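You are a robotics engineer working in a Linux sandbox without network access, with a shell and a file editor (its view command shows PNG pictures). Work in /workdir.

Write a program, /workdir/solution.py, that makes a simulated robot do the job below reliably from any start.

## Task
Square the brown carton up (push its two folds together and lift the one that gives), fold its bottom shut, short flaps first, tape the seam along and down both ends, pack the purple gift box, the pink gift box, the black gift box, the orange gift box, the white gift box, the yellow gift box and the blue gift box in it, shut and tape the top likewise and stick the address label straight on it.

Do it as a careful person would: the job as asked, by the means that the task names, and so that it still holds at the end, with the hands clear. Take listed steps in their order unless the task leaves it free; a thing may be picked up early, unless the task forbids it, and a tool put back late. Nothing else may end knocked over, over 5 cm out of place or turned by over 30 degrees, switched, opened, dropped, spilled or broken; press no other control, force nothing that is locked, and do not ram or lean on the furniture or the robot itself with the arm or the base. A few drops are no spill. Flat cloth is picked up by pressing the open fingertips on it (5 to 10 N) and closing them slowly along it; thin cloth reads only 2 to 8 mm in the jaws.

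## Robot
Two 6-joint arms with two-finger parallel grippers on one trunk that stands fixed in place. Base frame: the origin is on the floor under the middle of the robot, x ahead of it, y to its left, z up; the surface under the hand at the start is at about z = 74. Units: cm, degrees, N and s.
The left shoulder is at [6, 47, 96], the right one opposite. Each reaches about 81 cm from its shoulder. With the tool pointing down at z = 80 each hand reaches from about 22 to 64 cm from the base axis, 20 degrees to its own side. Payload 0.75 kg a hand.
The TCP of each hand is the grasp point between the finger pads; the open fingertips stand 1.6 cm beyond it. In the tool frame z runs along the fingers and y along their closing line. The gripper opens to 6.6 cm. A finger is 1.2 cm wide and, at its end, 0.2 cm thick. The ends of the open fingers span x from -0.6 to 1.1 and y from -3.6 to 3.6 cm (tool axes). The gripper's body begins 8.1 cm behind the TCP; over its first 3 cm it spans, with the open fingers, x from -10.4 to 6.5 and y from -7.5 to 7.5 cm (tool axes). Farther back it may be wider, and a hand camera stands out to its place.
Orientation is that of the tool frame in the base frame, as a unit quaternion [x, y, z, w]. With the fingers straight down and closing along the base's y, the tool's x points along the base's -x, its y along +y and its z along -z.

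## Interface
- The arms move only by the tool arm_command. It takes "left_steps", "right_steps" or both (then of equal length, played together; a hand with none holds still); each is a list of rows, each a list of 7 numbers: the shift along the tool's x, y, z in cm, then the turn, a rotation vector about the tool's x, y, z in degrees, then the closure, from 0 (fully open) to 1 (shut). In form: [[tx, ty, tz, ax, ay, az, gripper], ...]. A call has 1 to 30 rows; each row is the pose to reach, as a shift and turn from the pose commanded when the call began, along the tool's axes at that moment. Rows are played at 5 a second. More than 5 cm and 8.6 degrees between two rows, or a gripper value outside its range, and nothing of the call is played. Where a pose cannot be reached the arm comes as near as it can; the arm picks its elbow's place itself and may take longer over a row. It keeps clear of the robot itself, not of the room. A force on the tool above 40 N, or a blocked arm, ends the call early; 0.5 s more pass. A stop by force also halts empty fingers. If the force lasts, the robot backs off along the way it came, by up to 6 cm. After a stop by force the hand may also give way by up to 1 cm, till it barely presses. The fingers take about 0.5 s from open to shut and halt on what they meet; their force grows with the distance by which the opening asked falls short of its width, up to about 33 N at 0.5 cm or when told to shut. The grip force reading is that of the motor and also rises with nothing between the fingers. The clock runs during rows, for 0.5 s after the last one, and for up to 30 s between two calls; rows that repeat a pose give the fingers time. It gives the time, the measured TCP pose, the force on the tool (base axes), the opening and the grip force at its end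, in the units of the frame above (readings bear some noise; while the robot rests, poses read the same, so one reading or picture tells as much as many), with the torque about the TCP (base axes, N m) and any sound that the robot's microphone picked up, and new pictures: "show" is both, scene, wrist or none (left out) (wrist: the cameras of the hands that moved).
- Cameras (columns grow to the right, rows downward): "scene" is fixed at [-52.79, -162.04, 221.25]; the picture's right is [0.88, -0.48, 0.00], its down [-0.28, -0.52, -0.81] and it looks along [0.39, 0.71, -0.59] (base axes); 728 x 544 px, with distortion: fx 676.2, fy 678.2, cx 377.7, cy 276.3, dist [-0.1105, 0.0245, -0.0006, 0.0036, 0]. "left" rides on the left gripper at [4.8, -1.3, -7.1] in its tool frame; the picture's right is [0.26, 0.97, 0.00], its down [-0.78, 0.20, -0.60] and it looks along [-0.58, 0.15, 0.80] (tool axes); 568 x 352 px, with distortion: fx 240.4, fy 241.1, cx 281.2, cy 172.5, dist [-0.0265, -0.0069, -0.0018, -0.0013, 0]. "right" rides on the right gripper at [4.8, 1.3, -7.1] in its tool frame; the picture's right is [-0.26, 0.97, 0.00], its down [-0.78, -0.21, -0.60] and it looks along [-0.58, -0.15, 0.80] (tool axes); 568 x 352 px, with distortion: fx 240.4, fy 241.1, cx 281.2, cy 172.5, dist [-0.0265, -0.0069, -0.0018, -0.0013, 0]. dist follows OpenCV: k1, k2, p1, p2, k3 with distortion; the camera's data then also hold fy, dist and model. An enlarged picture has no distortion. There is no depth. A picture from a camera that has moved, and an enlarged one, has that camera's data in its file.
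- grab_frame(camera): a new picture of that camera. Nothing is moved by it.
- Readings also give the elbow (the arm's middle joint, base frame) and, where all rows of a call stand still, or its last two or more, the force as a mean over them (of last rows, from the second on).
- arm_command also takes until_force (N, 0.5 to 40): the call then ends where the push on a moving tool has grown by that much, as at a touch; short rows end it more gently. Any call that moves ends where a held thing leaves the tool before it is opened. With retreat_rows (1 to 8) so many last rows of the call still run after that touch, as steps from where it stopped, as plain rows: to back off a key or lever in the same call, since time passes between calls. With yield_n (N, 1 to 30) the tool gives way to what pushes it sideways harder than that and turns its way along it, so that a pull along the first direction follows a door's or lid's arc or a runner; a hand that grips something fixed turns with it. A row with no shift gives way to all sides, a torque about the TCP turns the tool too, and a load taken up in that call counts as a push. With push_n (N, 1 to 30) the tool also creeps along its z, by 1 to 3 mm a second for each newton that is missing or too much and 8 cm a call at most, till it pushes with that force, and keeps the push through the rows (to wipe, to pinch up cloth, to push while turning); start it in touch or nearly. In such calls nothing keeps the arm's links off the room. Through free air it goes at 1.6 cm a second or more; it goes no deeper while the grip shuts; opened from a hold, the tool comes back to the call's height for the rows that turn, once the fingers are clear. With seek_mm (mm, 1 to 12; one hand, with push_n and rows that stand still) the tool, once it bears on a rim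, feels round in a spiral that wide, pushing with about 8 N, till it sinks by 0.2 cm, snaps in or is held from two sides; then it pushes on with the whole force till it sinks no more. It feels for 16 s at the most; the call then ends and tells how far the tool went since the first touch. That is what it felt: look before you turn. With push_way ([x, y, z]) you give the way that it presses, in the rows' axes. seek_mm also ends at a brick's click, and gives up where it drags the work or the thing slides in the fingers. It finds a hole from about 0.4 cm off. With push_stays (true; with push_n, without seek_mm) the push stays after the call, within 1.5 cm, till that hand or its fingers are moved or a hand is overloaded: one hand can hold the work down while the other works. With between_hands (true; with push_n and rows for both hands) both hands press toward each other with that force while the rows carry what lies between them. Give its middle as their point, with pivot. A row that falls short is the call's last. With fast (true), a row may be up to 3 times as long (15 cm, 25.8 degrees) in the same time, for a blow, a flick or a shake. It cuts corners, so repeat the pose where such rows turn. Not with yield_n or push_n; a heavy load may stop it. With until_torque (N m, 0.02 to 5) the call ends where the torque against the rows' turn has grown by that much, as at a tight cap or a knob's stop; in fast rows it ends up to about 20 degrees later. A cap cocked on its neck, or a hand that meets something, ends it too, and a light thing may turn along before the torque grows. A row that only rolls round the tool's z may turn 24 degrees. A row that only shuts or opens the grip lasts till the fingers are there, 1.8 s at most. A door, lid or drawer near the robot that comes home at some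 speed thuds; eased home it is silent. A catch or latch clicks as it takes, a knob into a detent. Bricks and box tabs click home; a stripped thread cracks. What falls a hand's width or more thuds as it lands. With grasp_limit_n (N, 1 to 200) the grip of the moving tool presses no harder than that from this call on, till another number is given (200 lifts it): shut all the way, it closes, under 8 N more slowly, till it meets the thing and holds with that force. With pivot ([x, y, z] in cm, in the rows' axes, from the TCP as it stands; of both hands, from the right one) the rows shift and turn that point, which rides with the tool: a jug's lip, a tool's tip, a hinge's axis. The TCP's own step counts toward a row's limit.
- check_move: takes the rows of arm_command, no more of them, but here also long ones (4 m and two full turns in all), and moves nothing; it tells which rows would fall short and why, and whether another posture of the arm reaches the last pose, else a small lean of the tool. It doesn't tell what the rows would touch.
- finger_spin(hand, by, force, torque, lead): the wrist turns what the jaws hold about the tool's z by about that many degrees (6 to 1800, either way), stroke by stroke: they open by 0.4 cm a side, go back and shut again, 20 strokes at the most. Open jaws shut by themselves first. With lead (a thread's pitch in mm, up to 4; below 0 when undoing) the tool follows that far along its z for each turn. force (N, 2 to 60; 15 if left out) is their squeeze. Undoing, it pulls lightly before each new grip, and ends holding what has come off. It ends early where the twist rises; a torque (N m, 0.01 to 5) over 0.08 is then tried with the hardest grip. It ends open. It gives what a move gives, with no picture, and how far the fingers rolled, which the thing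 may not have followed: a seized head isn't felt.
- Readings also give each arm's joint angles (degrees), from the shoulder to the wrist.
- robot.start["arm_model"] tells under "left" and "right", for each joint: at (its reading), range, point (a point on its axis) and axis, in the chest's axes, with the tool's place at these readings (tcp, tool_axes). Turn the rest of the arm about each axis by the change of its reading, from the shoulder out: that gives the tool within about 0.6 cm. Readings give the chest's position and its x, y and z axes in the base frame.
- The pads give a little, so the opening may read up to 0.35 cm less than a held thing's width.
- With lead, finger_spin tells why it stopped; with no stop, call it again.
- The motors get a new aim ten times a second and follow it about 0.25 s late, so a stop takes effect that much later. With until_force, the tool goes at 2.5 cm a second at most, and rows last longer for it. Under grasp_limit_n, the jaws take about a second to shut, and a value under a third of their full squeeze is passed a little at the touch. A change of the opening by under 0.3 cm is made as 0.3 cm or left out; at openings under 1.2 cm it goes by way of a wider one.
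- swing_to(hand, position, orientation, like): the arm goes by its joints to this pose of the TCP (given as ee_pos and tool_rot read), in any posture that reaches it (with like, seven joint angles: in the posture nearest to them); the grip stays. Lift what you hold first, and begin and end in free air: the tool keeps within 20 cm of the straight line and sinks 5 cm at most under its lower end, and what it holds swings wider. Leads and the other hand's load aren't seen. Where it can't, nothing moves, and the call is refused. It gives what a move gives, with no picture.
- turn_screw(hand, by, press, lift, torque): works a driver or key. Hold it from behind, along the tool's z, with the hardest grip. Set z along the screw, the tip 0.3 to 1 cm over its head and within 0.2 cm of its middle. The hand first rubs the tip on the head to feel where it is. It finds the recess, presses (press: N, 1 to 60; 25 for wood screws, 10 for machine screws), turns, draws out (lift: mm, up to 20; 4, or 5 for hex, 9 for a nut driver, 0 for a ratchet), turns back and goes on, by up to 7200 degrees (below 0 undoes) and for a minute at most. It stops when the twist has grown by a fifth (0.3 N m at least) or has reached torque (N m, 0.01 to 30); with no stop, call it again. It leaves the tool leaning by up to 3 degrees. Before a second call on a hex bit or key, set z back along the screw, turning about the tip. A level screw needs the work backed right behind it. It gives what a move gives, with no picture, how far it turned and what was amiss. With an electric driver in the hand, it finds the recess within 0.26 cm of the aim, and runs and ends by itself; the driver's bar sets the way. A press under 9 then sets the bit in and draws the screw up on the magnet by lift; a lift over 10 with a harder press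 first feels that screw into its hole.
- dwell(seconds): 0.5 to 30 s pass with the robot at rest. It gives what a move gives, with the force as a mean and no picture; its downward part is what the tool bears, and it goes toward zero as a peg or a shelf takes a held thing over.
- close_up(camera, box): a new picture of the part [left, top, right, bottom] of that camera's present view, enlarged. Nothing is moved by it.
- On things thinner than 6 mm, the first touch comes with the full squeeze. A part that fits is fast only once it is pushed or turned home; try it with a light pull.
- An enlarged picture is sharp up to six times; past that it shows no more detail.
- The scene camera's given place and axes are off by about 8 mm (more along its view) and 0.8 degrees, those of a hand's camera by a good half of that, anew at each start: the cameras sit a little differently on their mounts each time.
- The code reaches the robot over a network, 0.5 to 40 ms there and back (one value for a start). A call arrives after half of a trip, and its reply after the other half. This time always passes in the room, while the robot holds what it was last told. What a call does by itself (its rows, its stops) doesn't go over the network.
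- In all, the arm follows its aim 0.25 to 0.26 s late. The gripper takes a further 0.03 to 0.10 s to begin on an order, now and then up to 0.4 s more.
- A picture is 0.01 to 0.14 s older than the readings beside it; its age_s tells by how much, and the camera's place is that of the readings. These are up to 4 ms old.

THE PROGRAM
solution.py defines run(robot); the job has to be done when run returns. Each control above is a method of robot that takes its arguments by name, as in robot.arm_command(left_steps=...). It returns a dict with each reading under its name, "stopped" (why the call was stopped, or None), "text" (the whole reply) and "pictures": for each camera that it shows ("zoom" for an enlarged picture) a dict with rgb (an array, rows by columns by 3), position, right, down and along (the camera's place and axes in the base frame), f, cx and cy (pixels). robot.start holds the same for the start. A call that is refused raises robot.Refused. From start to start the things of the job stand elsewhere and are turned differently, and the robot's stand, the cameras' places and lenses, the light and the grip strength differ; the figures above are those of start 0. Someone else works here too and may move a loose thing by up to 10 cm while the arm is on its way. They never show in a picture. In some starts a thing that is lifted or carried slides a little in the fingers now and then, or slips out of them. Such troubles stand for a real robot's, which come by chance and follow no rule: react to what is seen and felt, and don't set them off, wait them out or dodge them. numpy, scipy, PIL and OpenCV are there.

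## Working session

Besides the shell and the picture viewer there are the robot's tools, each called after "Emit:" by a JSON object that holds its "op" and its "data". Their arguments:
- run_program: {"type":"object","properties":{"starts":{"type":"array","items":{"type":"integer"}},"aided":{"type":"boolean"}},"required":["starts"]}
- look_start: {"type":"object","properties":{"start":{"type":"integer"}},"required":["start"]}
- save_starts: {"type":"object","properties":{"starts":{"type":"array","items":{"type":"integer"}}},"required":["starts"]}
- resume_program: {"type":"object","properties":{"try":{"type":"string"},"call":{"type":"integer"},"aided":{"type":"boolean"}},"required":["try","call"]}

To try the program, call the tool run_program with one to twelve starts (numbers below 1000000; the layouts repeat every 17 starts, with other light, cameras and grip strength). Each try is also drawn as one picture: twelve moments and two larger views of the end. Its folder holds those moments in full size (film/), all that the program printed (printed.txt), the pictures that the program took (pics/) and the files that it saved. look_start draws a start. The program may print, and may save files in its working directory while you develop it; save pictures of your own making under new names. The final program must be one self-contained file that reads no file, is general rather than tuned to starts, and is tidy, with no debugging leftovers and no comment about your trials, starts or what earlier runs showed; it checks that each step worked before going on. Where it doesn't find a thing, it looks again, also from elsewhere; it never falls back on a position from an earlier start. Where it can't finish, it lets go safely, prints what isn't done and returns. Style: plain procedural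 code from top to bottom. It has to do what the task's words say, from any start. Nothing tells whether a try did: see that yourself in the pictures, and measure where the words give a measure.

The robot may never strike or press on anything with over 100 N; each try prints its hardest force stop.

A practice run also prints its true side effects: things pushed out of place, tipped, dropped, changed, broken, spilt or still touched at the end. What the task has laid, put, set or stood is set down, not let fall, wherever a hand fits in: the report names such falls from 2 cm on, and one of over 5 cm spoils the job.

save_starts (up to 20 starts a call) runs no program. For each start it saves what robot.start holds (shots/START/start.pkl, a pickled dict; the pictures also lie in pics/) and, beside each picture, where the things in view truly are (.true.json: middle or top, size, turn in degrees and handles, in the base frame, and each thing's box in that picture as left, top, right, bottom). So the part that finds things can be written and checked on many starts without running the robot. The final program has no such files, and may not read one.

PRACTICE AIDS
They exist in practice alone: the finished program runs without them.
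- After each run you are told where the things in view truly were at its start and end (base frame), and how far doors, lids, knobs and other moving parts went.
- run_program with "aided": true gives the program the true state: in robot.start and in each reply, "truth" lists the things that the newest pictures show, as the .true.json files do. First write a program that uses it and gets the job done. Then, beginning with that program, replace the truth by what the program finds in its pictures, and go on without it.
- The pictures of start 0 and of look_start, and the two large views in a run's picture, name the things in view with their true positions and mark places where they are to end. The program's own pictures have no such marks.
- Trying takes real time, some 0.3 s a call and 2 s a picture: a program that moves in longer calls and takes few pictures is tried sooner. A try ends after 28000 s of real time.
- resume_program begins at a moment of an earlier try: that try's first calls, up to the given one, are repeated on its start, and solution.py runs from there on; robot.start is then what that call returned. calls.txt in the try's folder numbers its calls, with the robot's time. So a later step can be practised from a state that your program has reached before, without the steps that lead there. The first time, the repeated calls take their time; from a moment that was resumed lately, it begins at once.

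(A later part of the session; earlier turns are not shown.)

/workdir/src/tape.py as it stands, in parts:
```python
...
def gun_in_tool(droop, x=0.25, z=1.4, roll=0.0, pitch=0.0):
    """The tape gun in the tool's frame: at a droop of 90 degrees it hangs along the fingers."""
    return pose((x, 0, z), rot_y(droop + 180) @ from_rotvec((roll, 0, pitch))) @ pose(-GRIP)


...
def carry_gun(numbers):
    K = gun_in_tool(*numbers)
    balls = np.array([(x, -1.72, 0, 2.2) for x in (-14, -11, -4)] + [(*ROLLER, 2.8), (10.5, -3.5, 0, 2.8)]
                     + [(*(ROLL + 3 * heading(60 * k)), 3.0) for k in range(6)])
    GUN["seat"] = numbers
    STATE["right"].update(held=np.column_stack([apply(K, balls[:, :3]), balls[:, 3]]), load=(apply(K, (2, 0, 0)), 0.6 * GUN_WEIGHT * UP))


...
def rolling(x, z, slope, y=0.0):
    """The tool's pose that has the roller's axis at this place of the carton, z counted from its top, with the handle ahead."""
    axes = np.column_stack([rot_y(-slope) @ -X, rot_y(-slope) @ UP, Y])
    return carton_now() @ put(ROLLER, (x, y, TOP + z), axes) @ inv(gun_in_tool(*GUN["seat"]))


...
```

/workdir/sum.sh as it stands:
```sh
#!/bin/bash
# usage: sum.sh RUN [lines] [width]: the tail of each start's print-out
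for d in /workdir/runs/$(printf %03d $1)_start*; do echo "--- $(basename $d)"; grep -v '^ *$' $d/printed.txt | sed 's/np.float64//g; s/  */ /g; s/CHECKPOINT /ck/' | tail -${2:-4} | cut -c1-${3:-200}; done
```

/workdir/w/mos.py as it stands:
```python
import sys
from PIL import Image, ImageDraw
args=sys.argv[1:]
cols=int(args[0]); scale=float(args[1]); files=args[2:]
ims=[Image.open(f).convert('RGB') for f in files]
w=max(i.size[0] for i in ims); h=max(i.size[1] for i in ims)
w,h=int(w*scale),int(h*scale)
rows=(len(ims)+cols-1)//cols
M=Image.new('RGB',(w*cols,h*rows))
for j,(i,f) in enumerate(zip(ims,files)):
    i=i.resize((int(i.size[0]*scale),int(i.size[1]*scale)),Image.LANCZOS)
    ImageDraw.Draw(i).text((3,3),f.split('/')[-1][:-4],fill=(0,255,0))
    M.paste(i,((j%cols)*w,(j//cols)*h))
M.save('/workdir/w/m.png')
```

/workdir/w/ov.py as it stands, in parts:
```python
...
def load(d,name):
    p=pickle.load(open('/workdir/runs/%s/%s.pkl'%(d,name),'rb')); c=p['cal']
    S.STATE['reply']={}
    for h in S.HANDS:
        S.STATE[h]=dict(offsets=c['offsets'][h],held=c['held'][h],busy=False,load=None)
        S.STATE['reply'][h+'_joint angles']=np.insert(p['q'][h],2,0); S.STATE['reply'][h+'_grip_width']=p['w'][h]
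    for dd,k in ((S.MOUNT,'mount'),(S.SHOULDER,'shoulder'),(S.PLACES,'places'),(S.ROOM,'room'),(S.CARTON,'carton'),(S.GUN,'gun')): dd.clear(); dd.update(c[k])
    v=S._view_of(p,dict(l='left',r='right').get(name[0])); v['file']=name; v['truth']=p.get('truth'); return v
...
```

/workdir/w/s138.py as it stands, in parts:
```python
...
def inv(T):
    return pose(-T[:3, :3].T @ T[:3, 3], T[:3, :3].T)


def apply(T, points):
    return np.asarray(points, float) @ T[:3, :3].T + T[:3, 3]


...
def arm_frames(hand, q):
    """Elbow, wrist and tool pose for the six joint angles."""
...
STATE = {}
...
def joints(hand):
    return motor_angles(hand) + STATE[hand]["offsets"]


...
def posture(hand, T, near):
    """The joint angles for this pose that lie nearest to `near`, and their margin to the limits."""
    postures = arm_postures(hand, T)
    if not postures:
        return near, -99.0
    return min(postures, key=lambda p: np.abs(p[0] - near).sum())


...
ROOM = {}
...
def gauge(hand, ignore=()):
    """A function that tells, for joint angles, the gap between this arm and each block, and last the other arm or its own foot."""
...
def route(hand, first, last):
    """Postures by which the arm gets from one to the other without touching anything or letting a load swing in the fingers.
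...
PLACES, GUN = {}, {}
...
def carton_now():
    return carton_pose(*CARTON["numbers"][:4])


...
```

```bash
cd /workdir && ./sum.sh 134 70 130 | grep -v "^inspect\|^glance"; python3 w/t5.py runs/134*
```

```text
--- 134_start208
gun [144.2 0.7 1.2 -0. 0.3] 0.4 0.15
gun [130.9 0.6 1.2 -0.2 0.1] 0.2 0.67
gun [138.4 0.7 1.4 -0.1 0.1] 0.2 0.66
gun [137.4 0.7 1.1 -0.1 -0. ] 0.2 0.73
 press -9.6 -4.9 [-1.8 0.1 0. ] 2.28
 press -8.9 -4.9 [-2.2 0. 0. ] 2.3
 press -8.5 -4.9 [-2.4 0. 0. ] 2.32
 press -8.5 -3.0 [-1.8 -0.2 -0.4] 2.37
 press -7.8 -3.0 [-2.3 -0.2 -0.1] 2.39
 press -7.8 -1.0 [-2. -0.1 -0.4] 2.44
 press -7.2 -1.0 [-2.4 -0.1 -0. ] 2.46
gun [139.7 1. 1.1 0.2 0.6] 0.3 0.69
 slope (2, 8) 0.9685094723425716
gun [141.6 1.3 1.2 0.5 -0.7] 0.3 0.66
 press 13.0 -0.6 [1. 0.5 0.2] 2.23
 press 12.3 -0.6 [1.2 0.7 0.2] 2.37
 press 11.8 -0.6 [ 1.3 0.8 -0.1] 2.51
 press 11.8 -0.6 [ 1.2 0.8 -0.1] 2.53
 press 11.8 -3.0 [1.1 0.7 0.3] 2.53
 press 11.8 -5.2 [0.8 0.6 0.5] 2.53
gun [143.4 0.9 1.2 -0.2 -0.9] 1.0 0.26
tape {'left': True, 'right': True, 'top': True}
208 Ll525 0.57 ...................... | Rz529 0.37 ###################### | Ll531 0.92 ###################### | Rr533 0.83 ######################
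```

```bash
cd /workdir; sed -n '288,304p' runs/133_start209/calls.txt | tr '\n' ';'; cat > w/t6.py <<'E'
import sys,pickle; sys.path.insert(0,'/workdir/w'); import ov; from ov import S; import numpy as np
np.set_printoptions(precision=1,suppress=True,linewidth=200)
c=pickle.load(open('/workdir/runs/133_start209/ck300.pkl','rb')); st=c['state']
print('halted',st['right']['halted'][:3,3],st['right']['halted'][:3,2],'q',st['right']['q'],'F',st['reply']['right_wrist_force'],'left',st['left']['goal'][:3,3],st['left']['q'])
print(c['cal']['carton'],c['cal']['gun'])
E
python3 w/t6.py; cd runs/133_start209; ls *29[0-9].png *30[0-9].png; python3 /workdir/w/mos.py 2 1.0 s301.png z303.png
```

```text
288 478.6 s arm_command;289 479.9 s arm_command;290 481.7 s arm_command;291 481.7 s grab_frame;292 481.9 s close_up;293 484.0 s swing_to;294 485.5 s swing_to;295 487.8 s arm_command;296 489.4 s swing_to;297 490.8 s swing_to;298 492.1 s swing_to;299 492.9 s swing_to;300 493.6 s swing_to;301 493.7 s grab_frame;302 495.1 s arm_command;303 496.2 s arm_command;304 497.8 s swing_to;halted [ 59.5 -29.8 104.7] [ 0.1  0.9 -0.3] q [ -1.6  35.9  65.4  72.4  83.2 -15. ] F [1.5, -0.9, -4.2] left [27.9  7.4 91.3] [ 64.9   7.7 117.3 -24.3  23.   35.9]
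{'lying': False, 'bottom': False, 'taped': True, 'numbers': array([ 36.6,  -2.5, -48.6,   2.2,  90. ,  90. , 106.5, 107.3])} {'home': array([ 40.9, -37.8,   2.1]), 'seat': array([138.2,   0.9,   1.3,  -0.3,   0. ])}
l291.png
l305.png
s301.png
z292.png
z306.pngTraceback (most recent call last):
  File "/workdir/w/mos.py", line 5, in <module>
    ims=[Image.open(f).convert('RGB') for f in files]
         ~~~~~~~~~~^^^
    fp = builtins.open(filename, "rb")
FileNotFoundError: [Errno 2] No such file or directory: 'z303.png'
```

View /workdir/w/m.png

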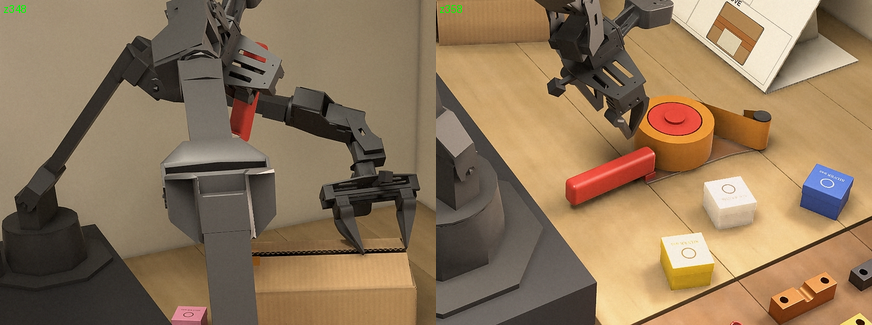

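```bash
cd /workdir/runs/133_start209; python3 /workdir/w/mos.py 2 1.0 s301.png z306.png; cd /workdir; cat > w/t6.py <<'E'
import sys,pickle; sys.path.insert(0,'/workdir/w'); import ov; from ov import S; import numpy as np
np.set_printoptions(precision=1,suppress=True,linewidth=200)
ov.load('133_start209','z292'); S.STATE['right']['gift']=None
S.carry_gun(S.GUN['seat']); first=S.joints('right')
c=pickle.load(open('/workdir/runs/133_start209/ck300.pkl','rb')); st=c['state']
S.STATE['reply']['left_joint angles']=st['reply']['left_joint angles']
q=S.posture('right',S.rolling(16.5,-0.6,-6),st['right']['q'])[0]
names=[n for n,s in S.ROOM.items() for _ in s]+['arm']; g=S.gauge('right')
stops=[first]+S.route('right',first,q)
for a,b in zip(stops,stops[1:]):
    for qq in np.linspace(a,b,5):
        T=S.arm_frames('right',qq)[2]; gg=g(qq)
        print(qq,T[:3,3],'roller',S.apply(S.inv(S.carton_now())@T@S.gun_in_tool(*S.GUN['seat']),S.ROLLER)-S.TOP*S.UP,names[gg.argmin()],round(gg.min(),1))
E
python3 w/t6.py
```

```text
[36.9  4.9 70.1 13.4 56.8 -0.9] [ 45.5 -12.7 120.4] roller [11.9  0.3  4.2] far 1.4
[32.4  5.6 68.4 21.4 60.2 -1.9] [ 46.3 -14.2 120.9] roller [10.8 -0.4  5. ] near 2.2
[27.8  6.3 66.7 29.3 63.5 -2.8] [ 47.1 -15.7 121.7] roller [ 9.7 -1.   6.5] near 3.7
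[23.3  7.1 65.  37.3 66.8 -3.8] [ 47.7 -17.2 122.9] roller [ 8.7 -1.4  8.7] near 5.9
[18.7  7.8 63.3 45.3 70.2 -4.8] [ 48.2 -18.9 124.4] roller [ 8.1 -1.7 11.4] arm 7.5
[18.7  7.8 63.3 45.3 70.2 -4.8] [ 48.2 -18.9 124.4] roller [ 8.1 -1.7 11.4] arm 7.5
[15.6 10.4 63.2 51.6 71.9 -5.1] [ 49.6 -19.6 123.4] roller [ 7.4 -1.5 11.8] arm 7.5
[12.5 13.1 63.1 57.9 73.6 -5.5] [ 51.  -20.7 122.6] roller [ 7.  -1.3 12.7] arm 7.5
[ 9.3 15.7 63.  64.3 75.4 -5.8] [ 52.4 -21.9 122. ] roller [ 7.1 -0.9 14. ] arm 7.5
[ 6.2 18.4 62.9 70.6 77.1 -6.2] [ 53.9 -23.5 121.5] roller [ 7.7 -0.6 15.7] arm 7.5
[ 6.2 18.4 62.9 70.6 77.1 -6.2] [ 53.9 -23.5 121.5] roller [ 7.7 -0.6 15.7] arm 7.5
[ 3.9 18.6 63.7 70.6 78.8 -8.5] [ 54.3 -25.4 120.7] roller [ 9.6 -1.5 14.5] arm 7.5
[  1.7  18.8  64.6  70.6  80.4 -10.8] [ 54.7 -27.2 119.9] roller [11.4 -2.4 13.4] arm 7.5
[ -0.6  19.1  65.4  70.6  82.1 -13.1] [ 54.9 -29.1 119.1] roller [13.2 -3.5 12.4] arm 7.5
[ -2.9  19.3  66.2  70.5  83.8 -15.4] [ 55.  -31.  118.4] roller [14.9 -4.6 11.4] arm 7.5
[ -2.9  19.3  66.2  70.5  83.8 -15.4] [ 55.  -31.  118.4] roller [14.9 -4.6 11.4] arm 7.5
[ -3.6  28.9  65.3  76.4  85.5 -18. ] [ 58.  -31.1 112.5] roller [15.  -3.2  8.5] near 6.4
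[ -4.2  38.5  64.4  82.3  87.1 -20.6] [ 60.3 -31.4 106.3] roller [15.3 -1.9  5.6] far 3.9
[ -4.9  48.1  63.5  88.2  88.8 -23.2] [ 61.9 -31.9  99.9] roller [15.8 -0.9  2.6] far 1.7
[ -5.5  57.8  62.6  94.1  90.4 -25.8] [ 62.7 -32.7  93.2] roller [16.5 -0.  -0.6] walls 1.4
```

View /workdir/w/m.png

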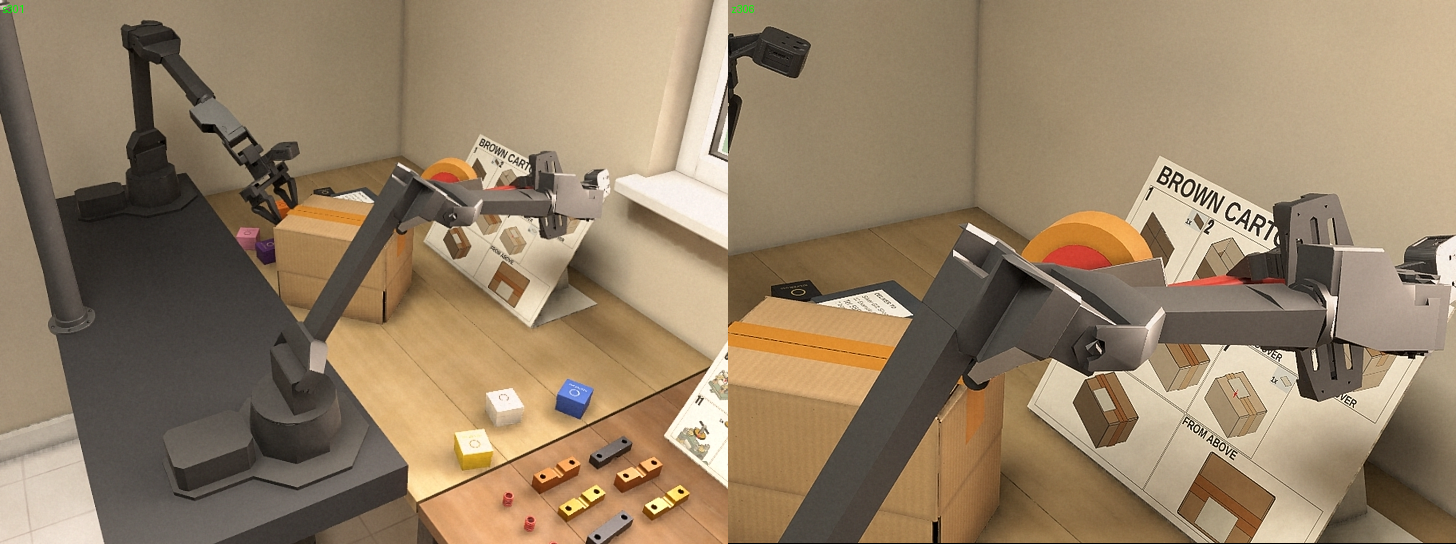

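```bash
cd /workdir && cat parts.txt && wc -l src/*.py && cat mk.sh && cat w/all.py && ls runs | tail -20
```

```text
src/base.py src/motion.py src/room.py src/vision.py src/shapes.py src/survey.py src/gifts.py src/carton.py src/setup.py src/flaps.py src/tape.py src/pack.py src/label.py src/main.py
   124 src/base.py
   114 src/carton.py
   146 src/dev.py
   126 src/flaps.py
   233 src/gifts.py
   154 src/label.py
    44 src/main.py
   208 src/motion.py
   126 src/motion0.py
   216 src/motion1.py
    91 src/pack.py
   214 src/room.py
   257 src/setup.py
    54 src/shapes.py
   362 src/survey.py
   344 src/tape.py
   248 src/vision.py
  3061 total
#!/bin/bash
# usage: mk.sh files...   (dev build: final sources + dev helpers + the given files)
cd /workdir; cat $(cat parts.txt) src/dev.py "$@" > /workdir/solution.py && python3 -m py_compile /workdir/solution.py && wc -l /workdir/solution.py

def trial(robot):
    whole(robot)
123_start201
123_start202
123_start203
123_start204
123_start205
123_start206
123_start207
123_start208
123_start209
124_start209
125_start209
126_start209
127_start209
128_start209
129_start209
130_start209
131_start209
132_start209
133_start209
134_start208
```

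```bash
cd /workdir && cat src/tape.py
```

```text
# ---------------------------------------------------------------- taping

GRIP, NOSE, GUN_WEIGHT = vec(-7.5, -1.72, 0.0), vec(15.3, 0.0, -2.9), 4.5
HANGING = vec(0.8, 1.2, 0.0, 0.0)


def gun_in_tool(droop, x=0.25, z=1.4, roll=0.0, pitch=0.0):
    """The tape gun in the tool's frame: at a droop of 90 degrees it hangs along the fingers."""
    return pose((x, 0, z), rot_y(droop + 180) @ from_rotvec((roll, 0, pitch))) @ pose(-GRIP)


def gun_grip(raised, K):
    """The tool's pose on the tape gun at its home, raised about its nose."""
    return gun_pose(*GUN["home"]) @ pose(NOSE, rot_y(raised)) @ pose(-NOSE) @ inv(K)


def holds_gun():
    return 1.6 < opening("right") < 3.4


def carry_gun(numbers):
    K = gun_in_tool(*numbers)
    balls = np.array([(x, -1.72, 0, 2.2) for x in (-14, -11, -4)] + [(*ROLLER, 2.8), (10.5, -3.5, 0, 2.8)]
                     + [(*(ROLL + 3 * heading(60 * k)), 3.0) for k in range(6)])
    GUN["seat"] = numbers
    STATE["right"].update(held=np.column_stack([apply(K, balls[:, :3]), balls[:, 3]]), load=(apply(K, (2, 0, 0)), 0.6 * GUN_WEIGHT * UP))


def held_gun():
    """Tells if the tape gun is in the right hand, and notes how it sits there where the cameras show that clearly."""
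    if not holds_gun():
        return False
    STATE["right"]["held"] = np.zeros((0, 4))
    T, best = at("right"), (0.3, GUN["seat"])
    views = [look("left"), zoom(apply(T @ gun_in_tool(*GUN["seat"]), ROLL), 22)]
    for change in (0, -8, 8, -17, 17):
        numbers, errors, share = fit_edges(views, lambda x: gun_solids(T @ gun_in_tool(*x)), (GUN["seat"][0] + change, *HANGING),
                                           (8, 0.3, 0.3, 1, 1), (16, 10, 6, 4, 3, 2), others=blocks_but(["gun"]))
        print("gun", numbers.round(1), round(errors[0], 1), round(share, 2)) if change == 0 or (errors[0] < 1.0 and share - abs(change) / 100 > best[0]) else None
        if errors[0] < 1.0:
            best = max(best, (share - abs(change) / 100, numbers), key=lambda item: item[0])
    carry_gun(best[1])
    return True


def lifting_way(slope, droop):
    """The way down to the tape gun's handle, up with it, and over to where it will hang straight down at this droop."""
    G = gun_pose(*PLACES["gun"])
    T = G @ inv(gun_in_tool(slope if G[2, 2] > 0 else 180 - slope))
    high, hanging = T[:3, 3] + 22.8 * UP + G[:3, 0] * (8, 8, 0), tool_axes(np.cross(G[:3, 1], UP), G[:3, 1] * (1, 1, 0))
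    return from_above(T, 8) + [pose(high, T[:3, :3]), pose(high, hanging @ gun_in_tool(droop)[:3, :3].T)]


def gun_at_home():
    place = PLACES["gun"]
    return len(place) == 3 and np.hypot(*(place - GUN["home"])[:2]) < 3.5 and abs(wrap(place[2] - GUN["home"][2])) < 20


def let_gun_swing(droop):
    """Eases the grip, so that the tape gun swings down to this droop; if it falls short, again with the hand turned further.
    Tells if it is still held."""
    for attempt in range(2):
        fingers("right", 1.0, 8, grasp_limit_n=10)
        fingers("right", 1.0, 6, grasp_limit_n=200)
        if not held_gun():
            return False
        short = min(droop + 2 - GUN["seat"][0], 15)
        further = goal("right") @ pose((0, 0, 0), rot_y(-short))
        if attempt or short < 5 or posture("right", further, joints("right"))[1] < 0 or not move(right=further):
            return True
        carry_gun(vec(droop + 2, *HANGING))


def lift_gun(droop):
    """Takes the tape gun by its handle, and lets it swing round in the fingers to this droop. Tells if it hangs there."""
    fingers("right", 0.2)
    slopes, at_home = (20, 10, 0, 35, -15, 50, -35), gun_at_home()
    merit, number, way, q = rate("right", [lifting_way(slope, droop) for slope in slopes], ["gun"], reach=25, gap=0.8)
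    if merit < -1.0:
        raise Trouble("the tape gun is out of reach")
    travel("right", q)
    if len(PLACES["gun"]) == 3 and not still_there("right", "gun", [look("right"), zoom(vec(*PLACES["gun"][:2], TABLE), 20)]):
        GUN["home"] = PLACES["gun"] if at_home and len(PLACES["gun"]) == 3 else GUN["home"]
        return False
    way = lifting_way(slopes[number], droop)
    move(right=[shifted(way[1], 3 * UP), way[1]], cm=1.5)
    fingers("right", 1.0, 5, grasp_limit_n=200)
    STATE["right"]["halted"], GUN["seat"] = way[1], vec(droop + 4, *HANGING)
    del ROOM["gun"], PLACES["gun"]
    if holds_gun() and move(right=way[2:], cm=2.0) and let_gun_swing(droop):
        return True
    put_gun_back()
    return False


def put_gun_back():
    """Stands the tape gun on its nose and lays it down, letting it swing back in the fingers. If it is lost, it is looked for."""
    if held_gun():
        seat, lying = GUN["seat"], lambda slope: vec(slope, *GUN["seat"][1:3], 0, 0)
        ways = [[gun_grip(raised * t, gun_in_tool(*(t * seat + (1 - t) * lying(slope)))) for t in np.linspace(1, 0, 8)]
                for raised in (70, 60) for slope in (20, 5, 35)]
        STATE["right"]["held"] = np.zeros((0, 4))
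        way, q = choose("right", [[shifted(way[0], 5 * UP)] + way for way in ways], gap=0.8)
        carry_gun(seat)
        travel("right", q)
        if holds_gun() and move(right=way[1], cm=1.5):
            STATE["right"]["load"] = None
            move(right=way[2:], cm=1.5)
    kept = holds_gun()
    let_go("right", 0.0, 8.0 * (at("right")[2, 3] < TABLE + 22))
    note("gun", GUN["home"] if kept else vec(*STATE["right"]["halted"][:2, 3], 0))
    find_again("right", "gun", [look("right"), zoom(vec(*PLACES["gun"][:2], TABLE), 22)], fallen=not kept)


def rolling_over_ways(G, fall):
    """The open hand comes down on the handle of the tape gun that stands on its roll, and rolls it over in this direction."""
    foot, ways = vec(*(apply(G, ROLL) + 2.5 * fall)[:2], TABLE), []
    for angle, x, slope, flip in [(a, x, s, f) for a in (70, 55, 42) for x in (1, 3.5, -3) for s in (0, 20, -20, 40, -40) for f in (1, -1)]:
        T = put((0.25, 0, 0.4), apply(G, HANDLE + x * X), tool_axes(turn(G[:3, 2], slope) @ tool_axes(G[:3, 2], -UP)[:, 1], flip * G[:3, 2]))
        way = [pose(foot + 0.3 * t * UP, turn(np.cross(UP, fall), t * angle)) @ pose(-foot) @ T for t in np.linspace(0, 1, 5)]
        ways.append([T @ pose((0, 0, -8))] + way + [way[-1] @ pose((0, 0, -7))])
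    return ways


def lay_gun_over():
    """Lays the tape gun over where it stands on its roll: onto its side plate, unless there is only room on the other side."""
    G, options = gun_pose(*PLACES["gun"]), []
    fingers("right", 0.0)
    for side in (1, -1):
        fall = -side * unit(G[:3, 2] * (1, 1, 0))
        landing = np.array([(*(apply(G, point) + 8.3 * fall)[:2], TABLE + 3, radius) for point, radius in ((ROLL, 5.0), (HANDLE, 3.0), (ROLLER, 2.0))])
        merit, _, way, q = rate("right", rolling_over_ways(G, fall), ["gun"], reach=8, gap=0.5)
        options.append((min(merit, 0.3) + min(ruler(blocks_but(("gun", "table")))(landing).min(), 0) / 8 + 0.1 * side, way, q))
    merit, way, q = max(options, key=lambda option: option[0])
    if merit < -2:
        raise Trouble("the tape gun is out of reach")
    travel("right", q)
    move(right=way[1], cm=1.5)
    fingers("right", 1.0, 5, grasp_limit_n=200)
    move(right=way[2:-1], cm=1.0, degrees=4)
    fingers("right", 0.0)
    move(right=goal("right") @ pose((0, 0, -7)), cm=0.7)
    find_again("right", "gun", [], fallen=True)


def bring_gun_home():
    """Sees to it that the tape gun lies on its side plate, where it belongs."""
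    for attempt in range(6):
        if gun_at_home() or attempt > 2 and len(PLACES["gun"]) == 3:
            return
        if abs(gun_pose(*PLACES["gun"])[2, 2]) < 0.6:
            lay_gun_over()
        elif lift_gun(86):
            put_gun_back()
    raise Trouble("could not lay the tape gun back in its place")


def take_gun():
    for attempt in range(5):
        bring_gun_home()
        if lift_gun(139):
            return
    raise Trouble("could not pick up the tape gun")


def rolling(x, z, slope, y=0.0):
    """The tool's pose that has the roller's axis at this place of the carton, z counted from its top, with the handle ahead."""
    axes = np.column_stack([rot_y(-slope) @ -X, rot_y(-slope) @ UP, Y])
    return carton_now() @ put(ROLLER, (x, y, TOP + z), axes) @ inv(gun_in_tool(*GUN["seat"]))


def roll(*places):
    move(right=[rolling(*place) for place in places], cm=0.7, degrees=4)


def backing_ways():
    """The open left hand stands against the left end wall."""
    ways = []
    for slope, flip in [(slope, flip) for slope in (35, 25, 45, 15) for flip in (1, -1)]:
        T = carton_now() @ put(TIP, (-HALF[0] - 0.4, 0, TOP - 3), tool_axes(lean(X, slope), flip * Y))
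        ways.append([shifted(T, 6 * UP - 2.5 * inward("lefthand")), shifted(T, -1.5 * inward("lefthand")), T])
    return ways


def roller_lag():
    return carton_now()[:3, :3].T @ lag("right", apply(gun_in_tool(*GUN["seat"]), ROLLER))


def sits_well():
    """Looks how the tape gun sits in the fingers now, and tells if it can be worked so."""
    return held_gun() and 124 < GUN["seat"][0] < 160


def bear_on_end(x, z, slope, push, snug):
    """Takes the roller to this place at an end wall, and on inward till the arm lags by `push`. Gives the x that it ends at.
    A level tape gun tips as it pries the jaws wider than `snug`, which the hand makes up for."""
    end = np.sign(x)
    while True:
        tipped = 13 * np.clip(opening("right") - snug, 0, 0.35) * np.cos(np.radians(slope))
        roll((x, z + tipped - np.clip(roller_lag()[2], -0.3, 0.8), slope))
        short = push - end * roller_lag()[0]
        print("   press", round(x, 1), round(z, 1), roller_lag().round(1), opening("right"))
        if short < 0.15 or opening("right") > snug + 0.27 or abs(x) < (10.5 if end > 0 else 7.0):
            return x
        x -= end * min(short + 0.15, 0.7)


def tape_left_end(push):
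    stroke = [rolling(-16, -4.8, 88), rolling(-9.3, -4.8, 88), rolling(-9, 0, 78), rolling(12, 0, 78)]
    set_out("right", [[rolling(x, z, 88)] + stroke for x, z in ((-17.5, -1), (-17, -3), (-16, -4.5))], (*SHELL, "left"))
    if not sits_well():
        return False
    roll((-16, -4.8, 88), (-14, -4.8, 88))
    x, snug = -9.6, opening("right")
    for z in (-4.9, -3.0, -1.0):
        x = bear_on_end(x, z, 88, push, snug)
    roll((-12.5, 0, 86), (-13, 1.5, 86), (-12.5, 3, 82))
    return sits_well()


def tape_top(first, last):
    """Sets the roller on the seam and runs it along in short runs. Tells if it was felt to bear on the top all the way."""
    landing, depth = np.clip(first, -9.5, 9.5), -0.6
    roll((landing, 3, 78), (landing, depth, 78, -0.9))
    for x in (first, *np.arange(first + 3, last, 5), last):
        if roller_lag()[2] < 0.5 or abs(roller_lag()[0]) > 2.5:
            move(right=shifted(goal("right"), 5 * UP))
            return False
        depth = np.clip(depth + roller_lag()[2] - 1.7, -1.8, 0.4)
        roll((x - roller_lag()[0], depth, 78, -0.9))
    return True


def tape_holds():
    """Eases both hands off the flaps and looks whether the tape keeps them down; if not, the left hand presses them down again."""
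    holding = goal("left")
    move(shifted(at("left"), 2.5 * UP), shifted(goal("right"), 4 * UP))
    glance(look("left"), near=(58, 90), far=(58, 90))
    holds = min(angle_of("near"), angle_of("far")) > 76
    expect(near=90, far=90)
    if not holds:
        move(left=holding, cm=1.0)
    return holds


def stroke_down(slopes, height, push, snug):
    """Runs the roller down the right end wall; if it rides over the top edge, it is set on again lower down."""
    for start in (height, height - 0.7, height - 1.4):
        roll((15, start, slopes[0]))
        x = bear_on_end(13.0, start, slopes[0], push, snug)
        if roller_lag()[0] > 0.9:
            break
        roll((15, 1.0, slopes[0]))
    for z, slope in zip((start, -3.0, -5.2), np.linspace(*slopes, 3)):
        x = bear_on_end(x, z, slope, push, snug)
    move(right=shifted(goal("right"), 5 * inward("lefthand")), cm=0.7)


def tape_right_end(height, push):
    """Runs the tape down the right end, with the tape gun as level as can be, while the left hand backs the carton."""
    backing, snug = set_out("left", backing_ways(), SHELL), opening("right")
    move(left=backing[1:], cm=1.0)
    slopes = ((-6, -6), (-5, 0), (-2, 4), (2, 8), (8, 13), (15, 19), (24, 26))
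    strokes = [[rolling(16.5, height, first), rolling(11, height - 0.5, first), rolling(11, -5.8, last), rolling(16, -5.8, last)] for first, last in slopes]
    merit, number, _, q = rate("right", strokes, SHELL, reach=6, gap=1.0)
    if merit < -0.3:
        raise Trouble("the right end of the carton is out of reach")
    travel("right", q)
    print("   slope", slopes[number], merit)
    if sits_well():
        stroke_down(slopes[number], height, push, snug)
    move(backing[1::-1], [rolling(20, -4, 35), rolling(25, -3, 70)], cm=1.5)


def tape_seam(height, push):
    """Runs the tape up the left end, along the seam and down the right end. The left hand lets go once the tape holds the flaps."""
    for attempt in range(4):
        take_gun()
        if tape_left_end(push + 0.8):
            glance(look("left"))
            if tape_top(-11.3, -9) and (attempt == 3 or tape_holds()):
                break
        put_gun_back()
    else:
        raise Trouble("could not set the tape on the seam")
    move(left=shifted(goal("left"), 3 * UP - 12 * inward("far") - 3 * inward("lefthand")))
    STATE["left"]["busy"] = False
    if tape_top(-9, 11.5):
        roll((12, 4, 78))
        CARTON["taped"] = True
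        glance(look("left"))
        tape_right_end(height, push)
    put_gun_back()
    bring_gun_home()


def tape_shows(view, spot_):
    """Tells if the seam is more orange at this spot than the board beside it."""
    C, tints = carton_now(), []
    for across in ((-1.5, -1.1, -0.7, 0.7, 1.1, 1.5), (-5.5, -5, -4.5, 4.5, 5, 5.5)):
        points = apply(C, [spot_ + y * Y for y in across])
        tints.append(tints_at(view, points[~hidden(points, view["eye"][:3, 3], [block(C, -HALF, HALF)])])[0])
    return min(map(len, tints)) > 2 and (np.median(tints[0], 0) - np.median(tints[1], 0)) @ (1, -0.5, 0) > 0.12


def end_shows_tape(view, end):
    """Tells if this view faces the left (-1) or right (1) end wall, and shows the tape running down it without a gap."""
    edge = vec(end * (HALF[0] + BOARD), 0, TOP)
    faces = end * unit(apply(inv(carton_now()), view["eye"][:3, 3]) - edge)[0] > 0.42
    return faces and sum(not tape_shows(view, edge - z * UP) for z in np.arange(0.2, 5.5, 0.25)) < 5


def untaped():
    """Looks at the seam, and gives those of its parts where no tape is seen."""
    views, spots = inspect(), [vec(x, 0, TOP + 0.1) for x in np.arange(-11, 11.1, 2)]
    checks = dict(left=lambda: any(end_shows_tape(view, -1) for view in views), right=lambda: any(end_shows_tape(view, 1) for view in views),
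                  top=lambda: all(any(tape_shows(view, spot_) for view in views) for spot_ in spots))
    for part, hand, x, bearing, tilt in (("left", "left", -12, 0, 50), ("left", "left", -12, 25, 60), ("right", "right", 12, -80, 55),
                                         ("right", "right", 12, -60, 45), ("top", "left", 0, 70, 35), ("top", "right", 0, 50, 40)):
        if not checks[part]():
            views.append(peek(hand, apply(carton_now(), (x, 0, 3)), bearing, tilt, distance=27))
    print("tape", {part: check() for part, check in checks.items()})
    return [part for part, check in checks.items() if not check()]


def tape_shut():
    """Tapes the seam that the left hand holds shut, and again, pressing harder, where any of the tape is missing."""
    bare = []
    for height, push in ((-0.6, 1.6), (0.0, 1.8), (-0.8, 2.0), (0.5, 2.2)):
        if bare == ["right"]:
            take_gun()
            tape_right_end(height, push)
            put_gun_back()
            bring_gun_home()
        else:
            if bare:
                fold_long_flaps()
            tape_seam(height, push)
        bare = untaped()
        if not bare:
            return
    raise Trouble("the tape would not stick all along")
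```

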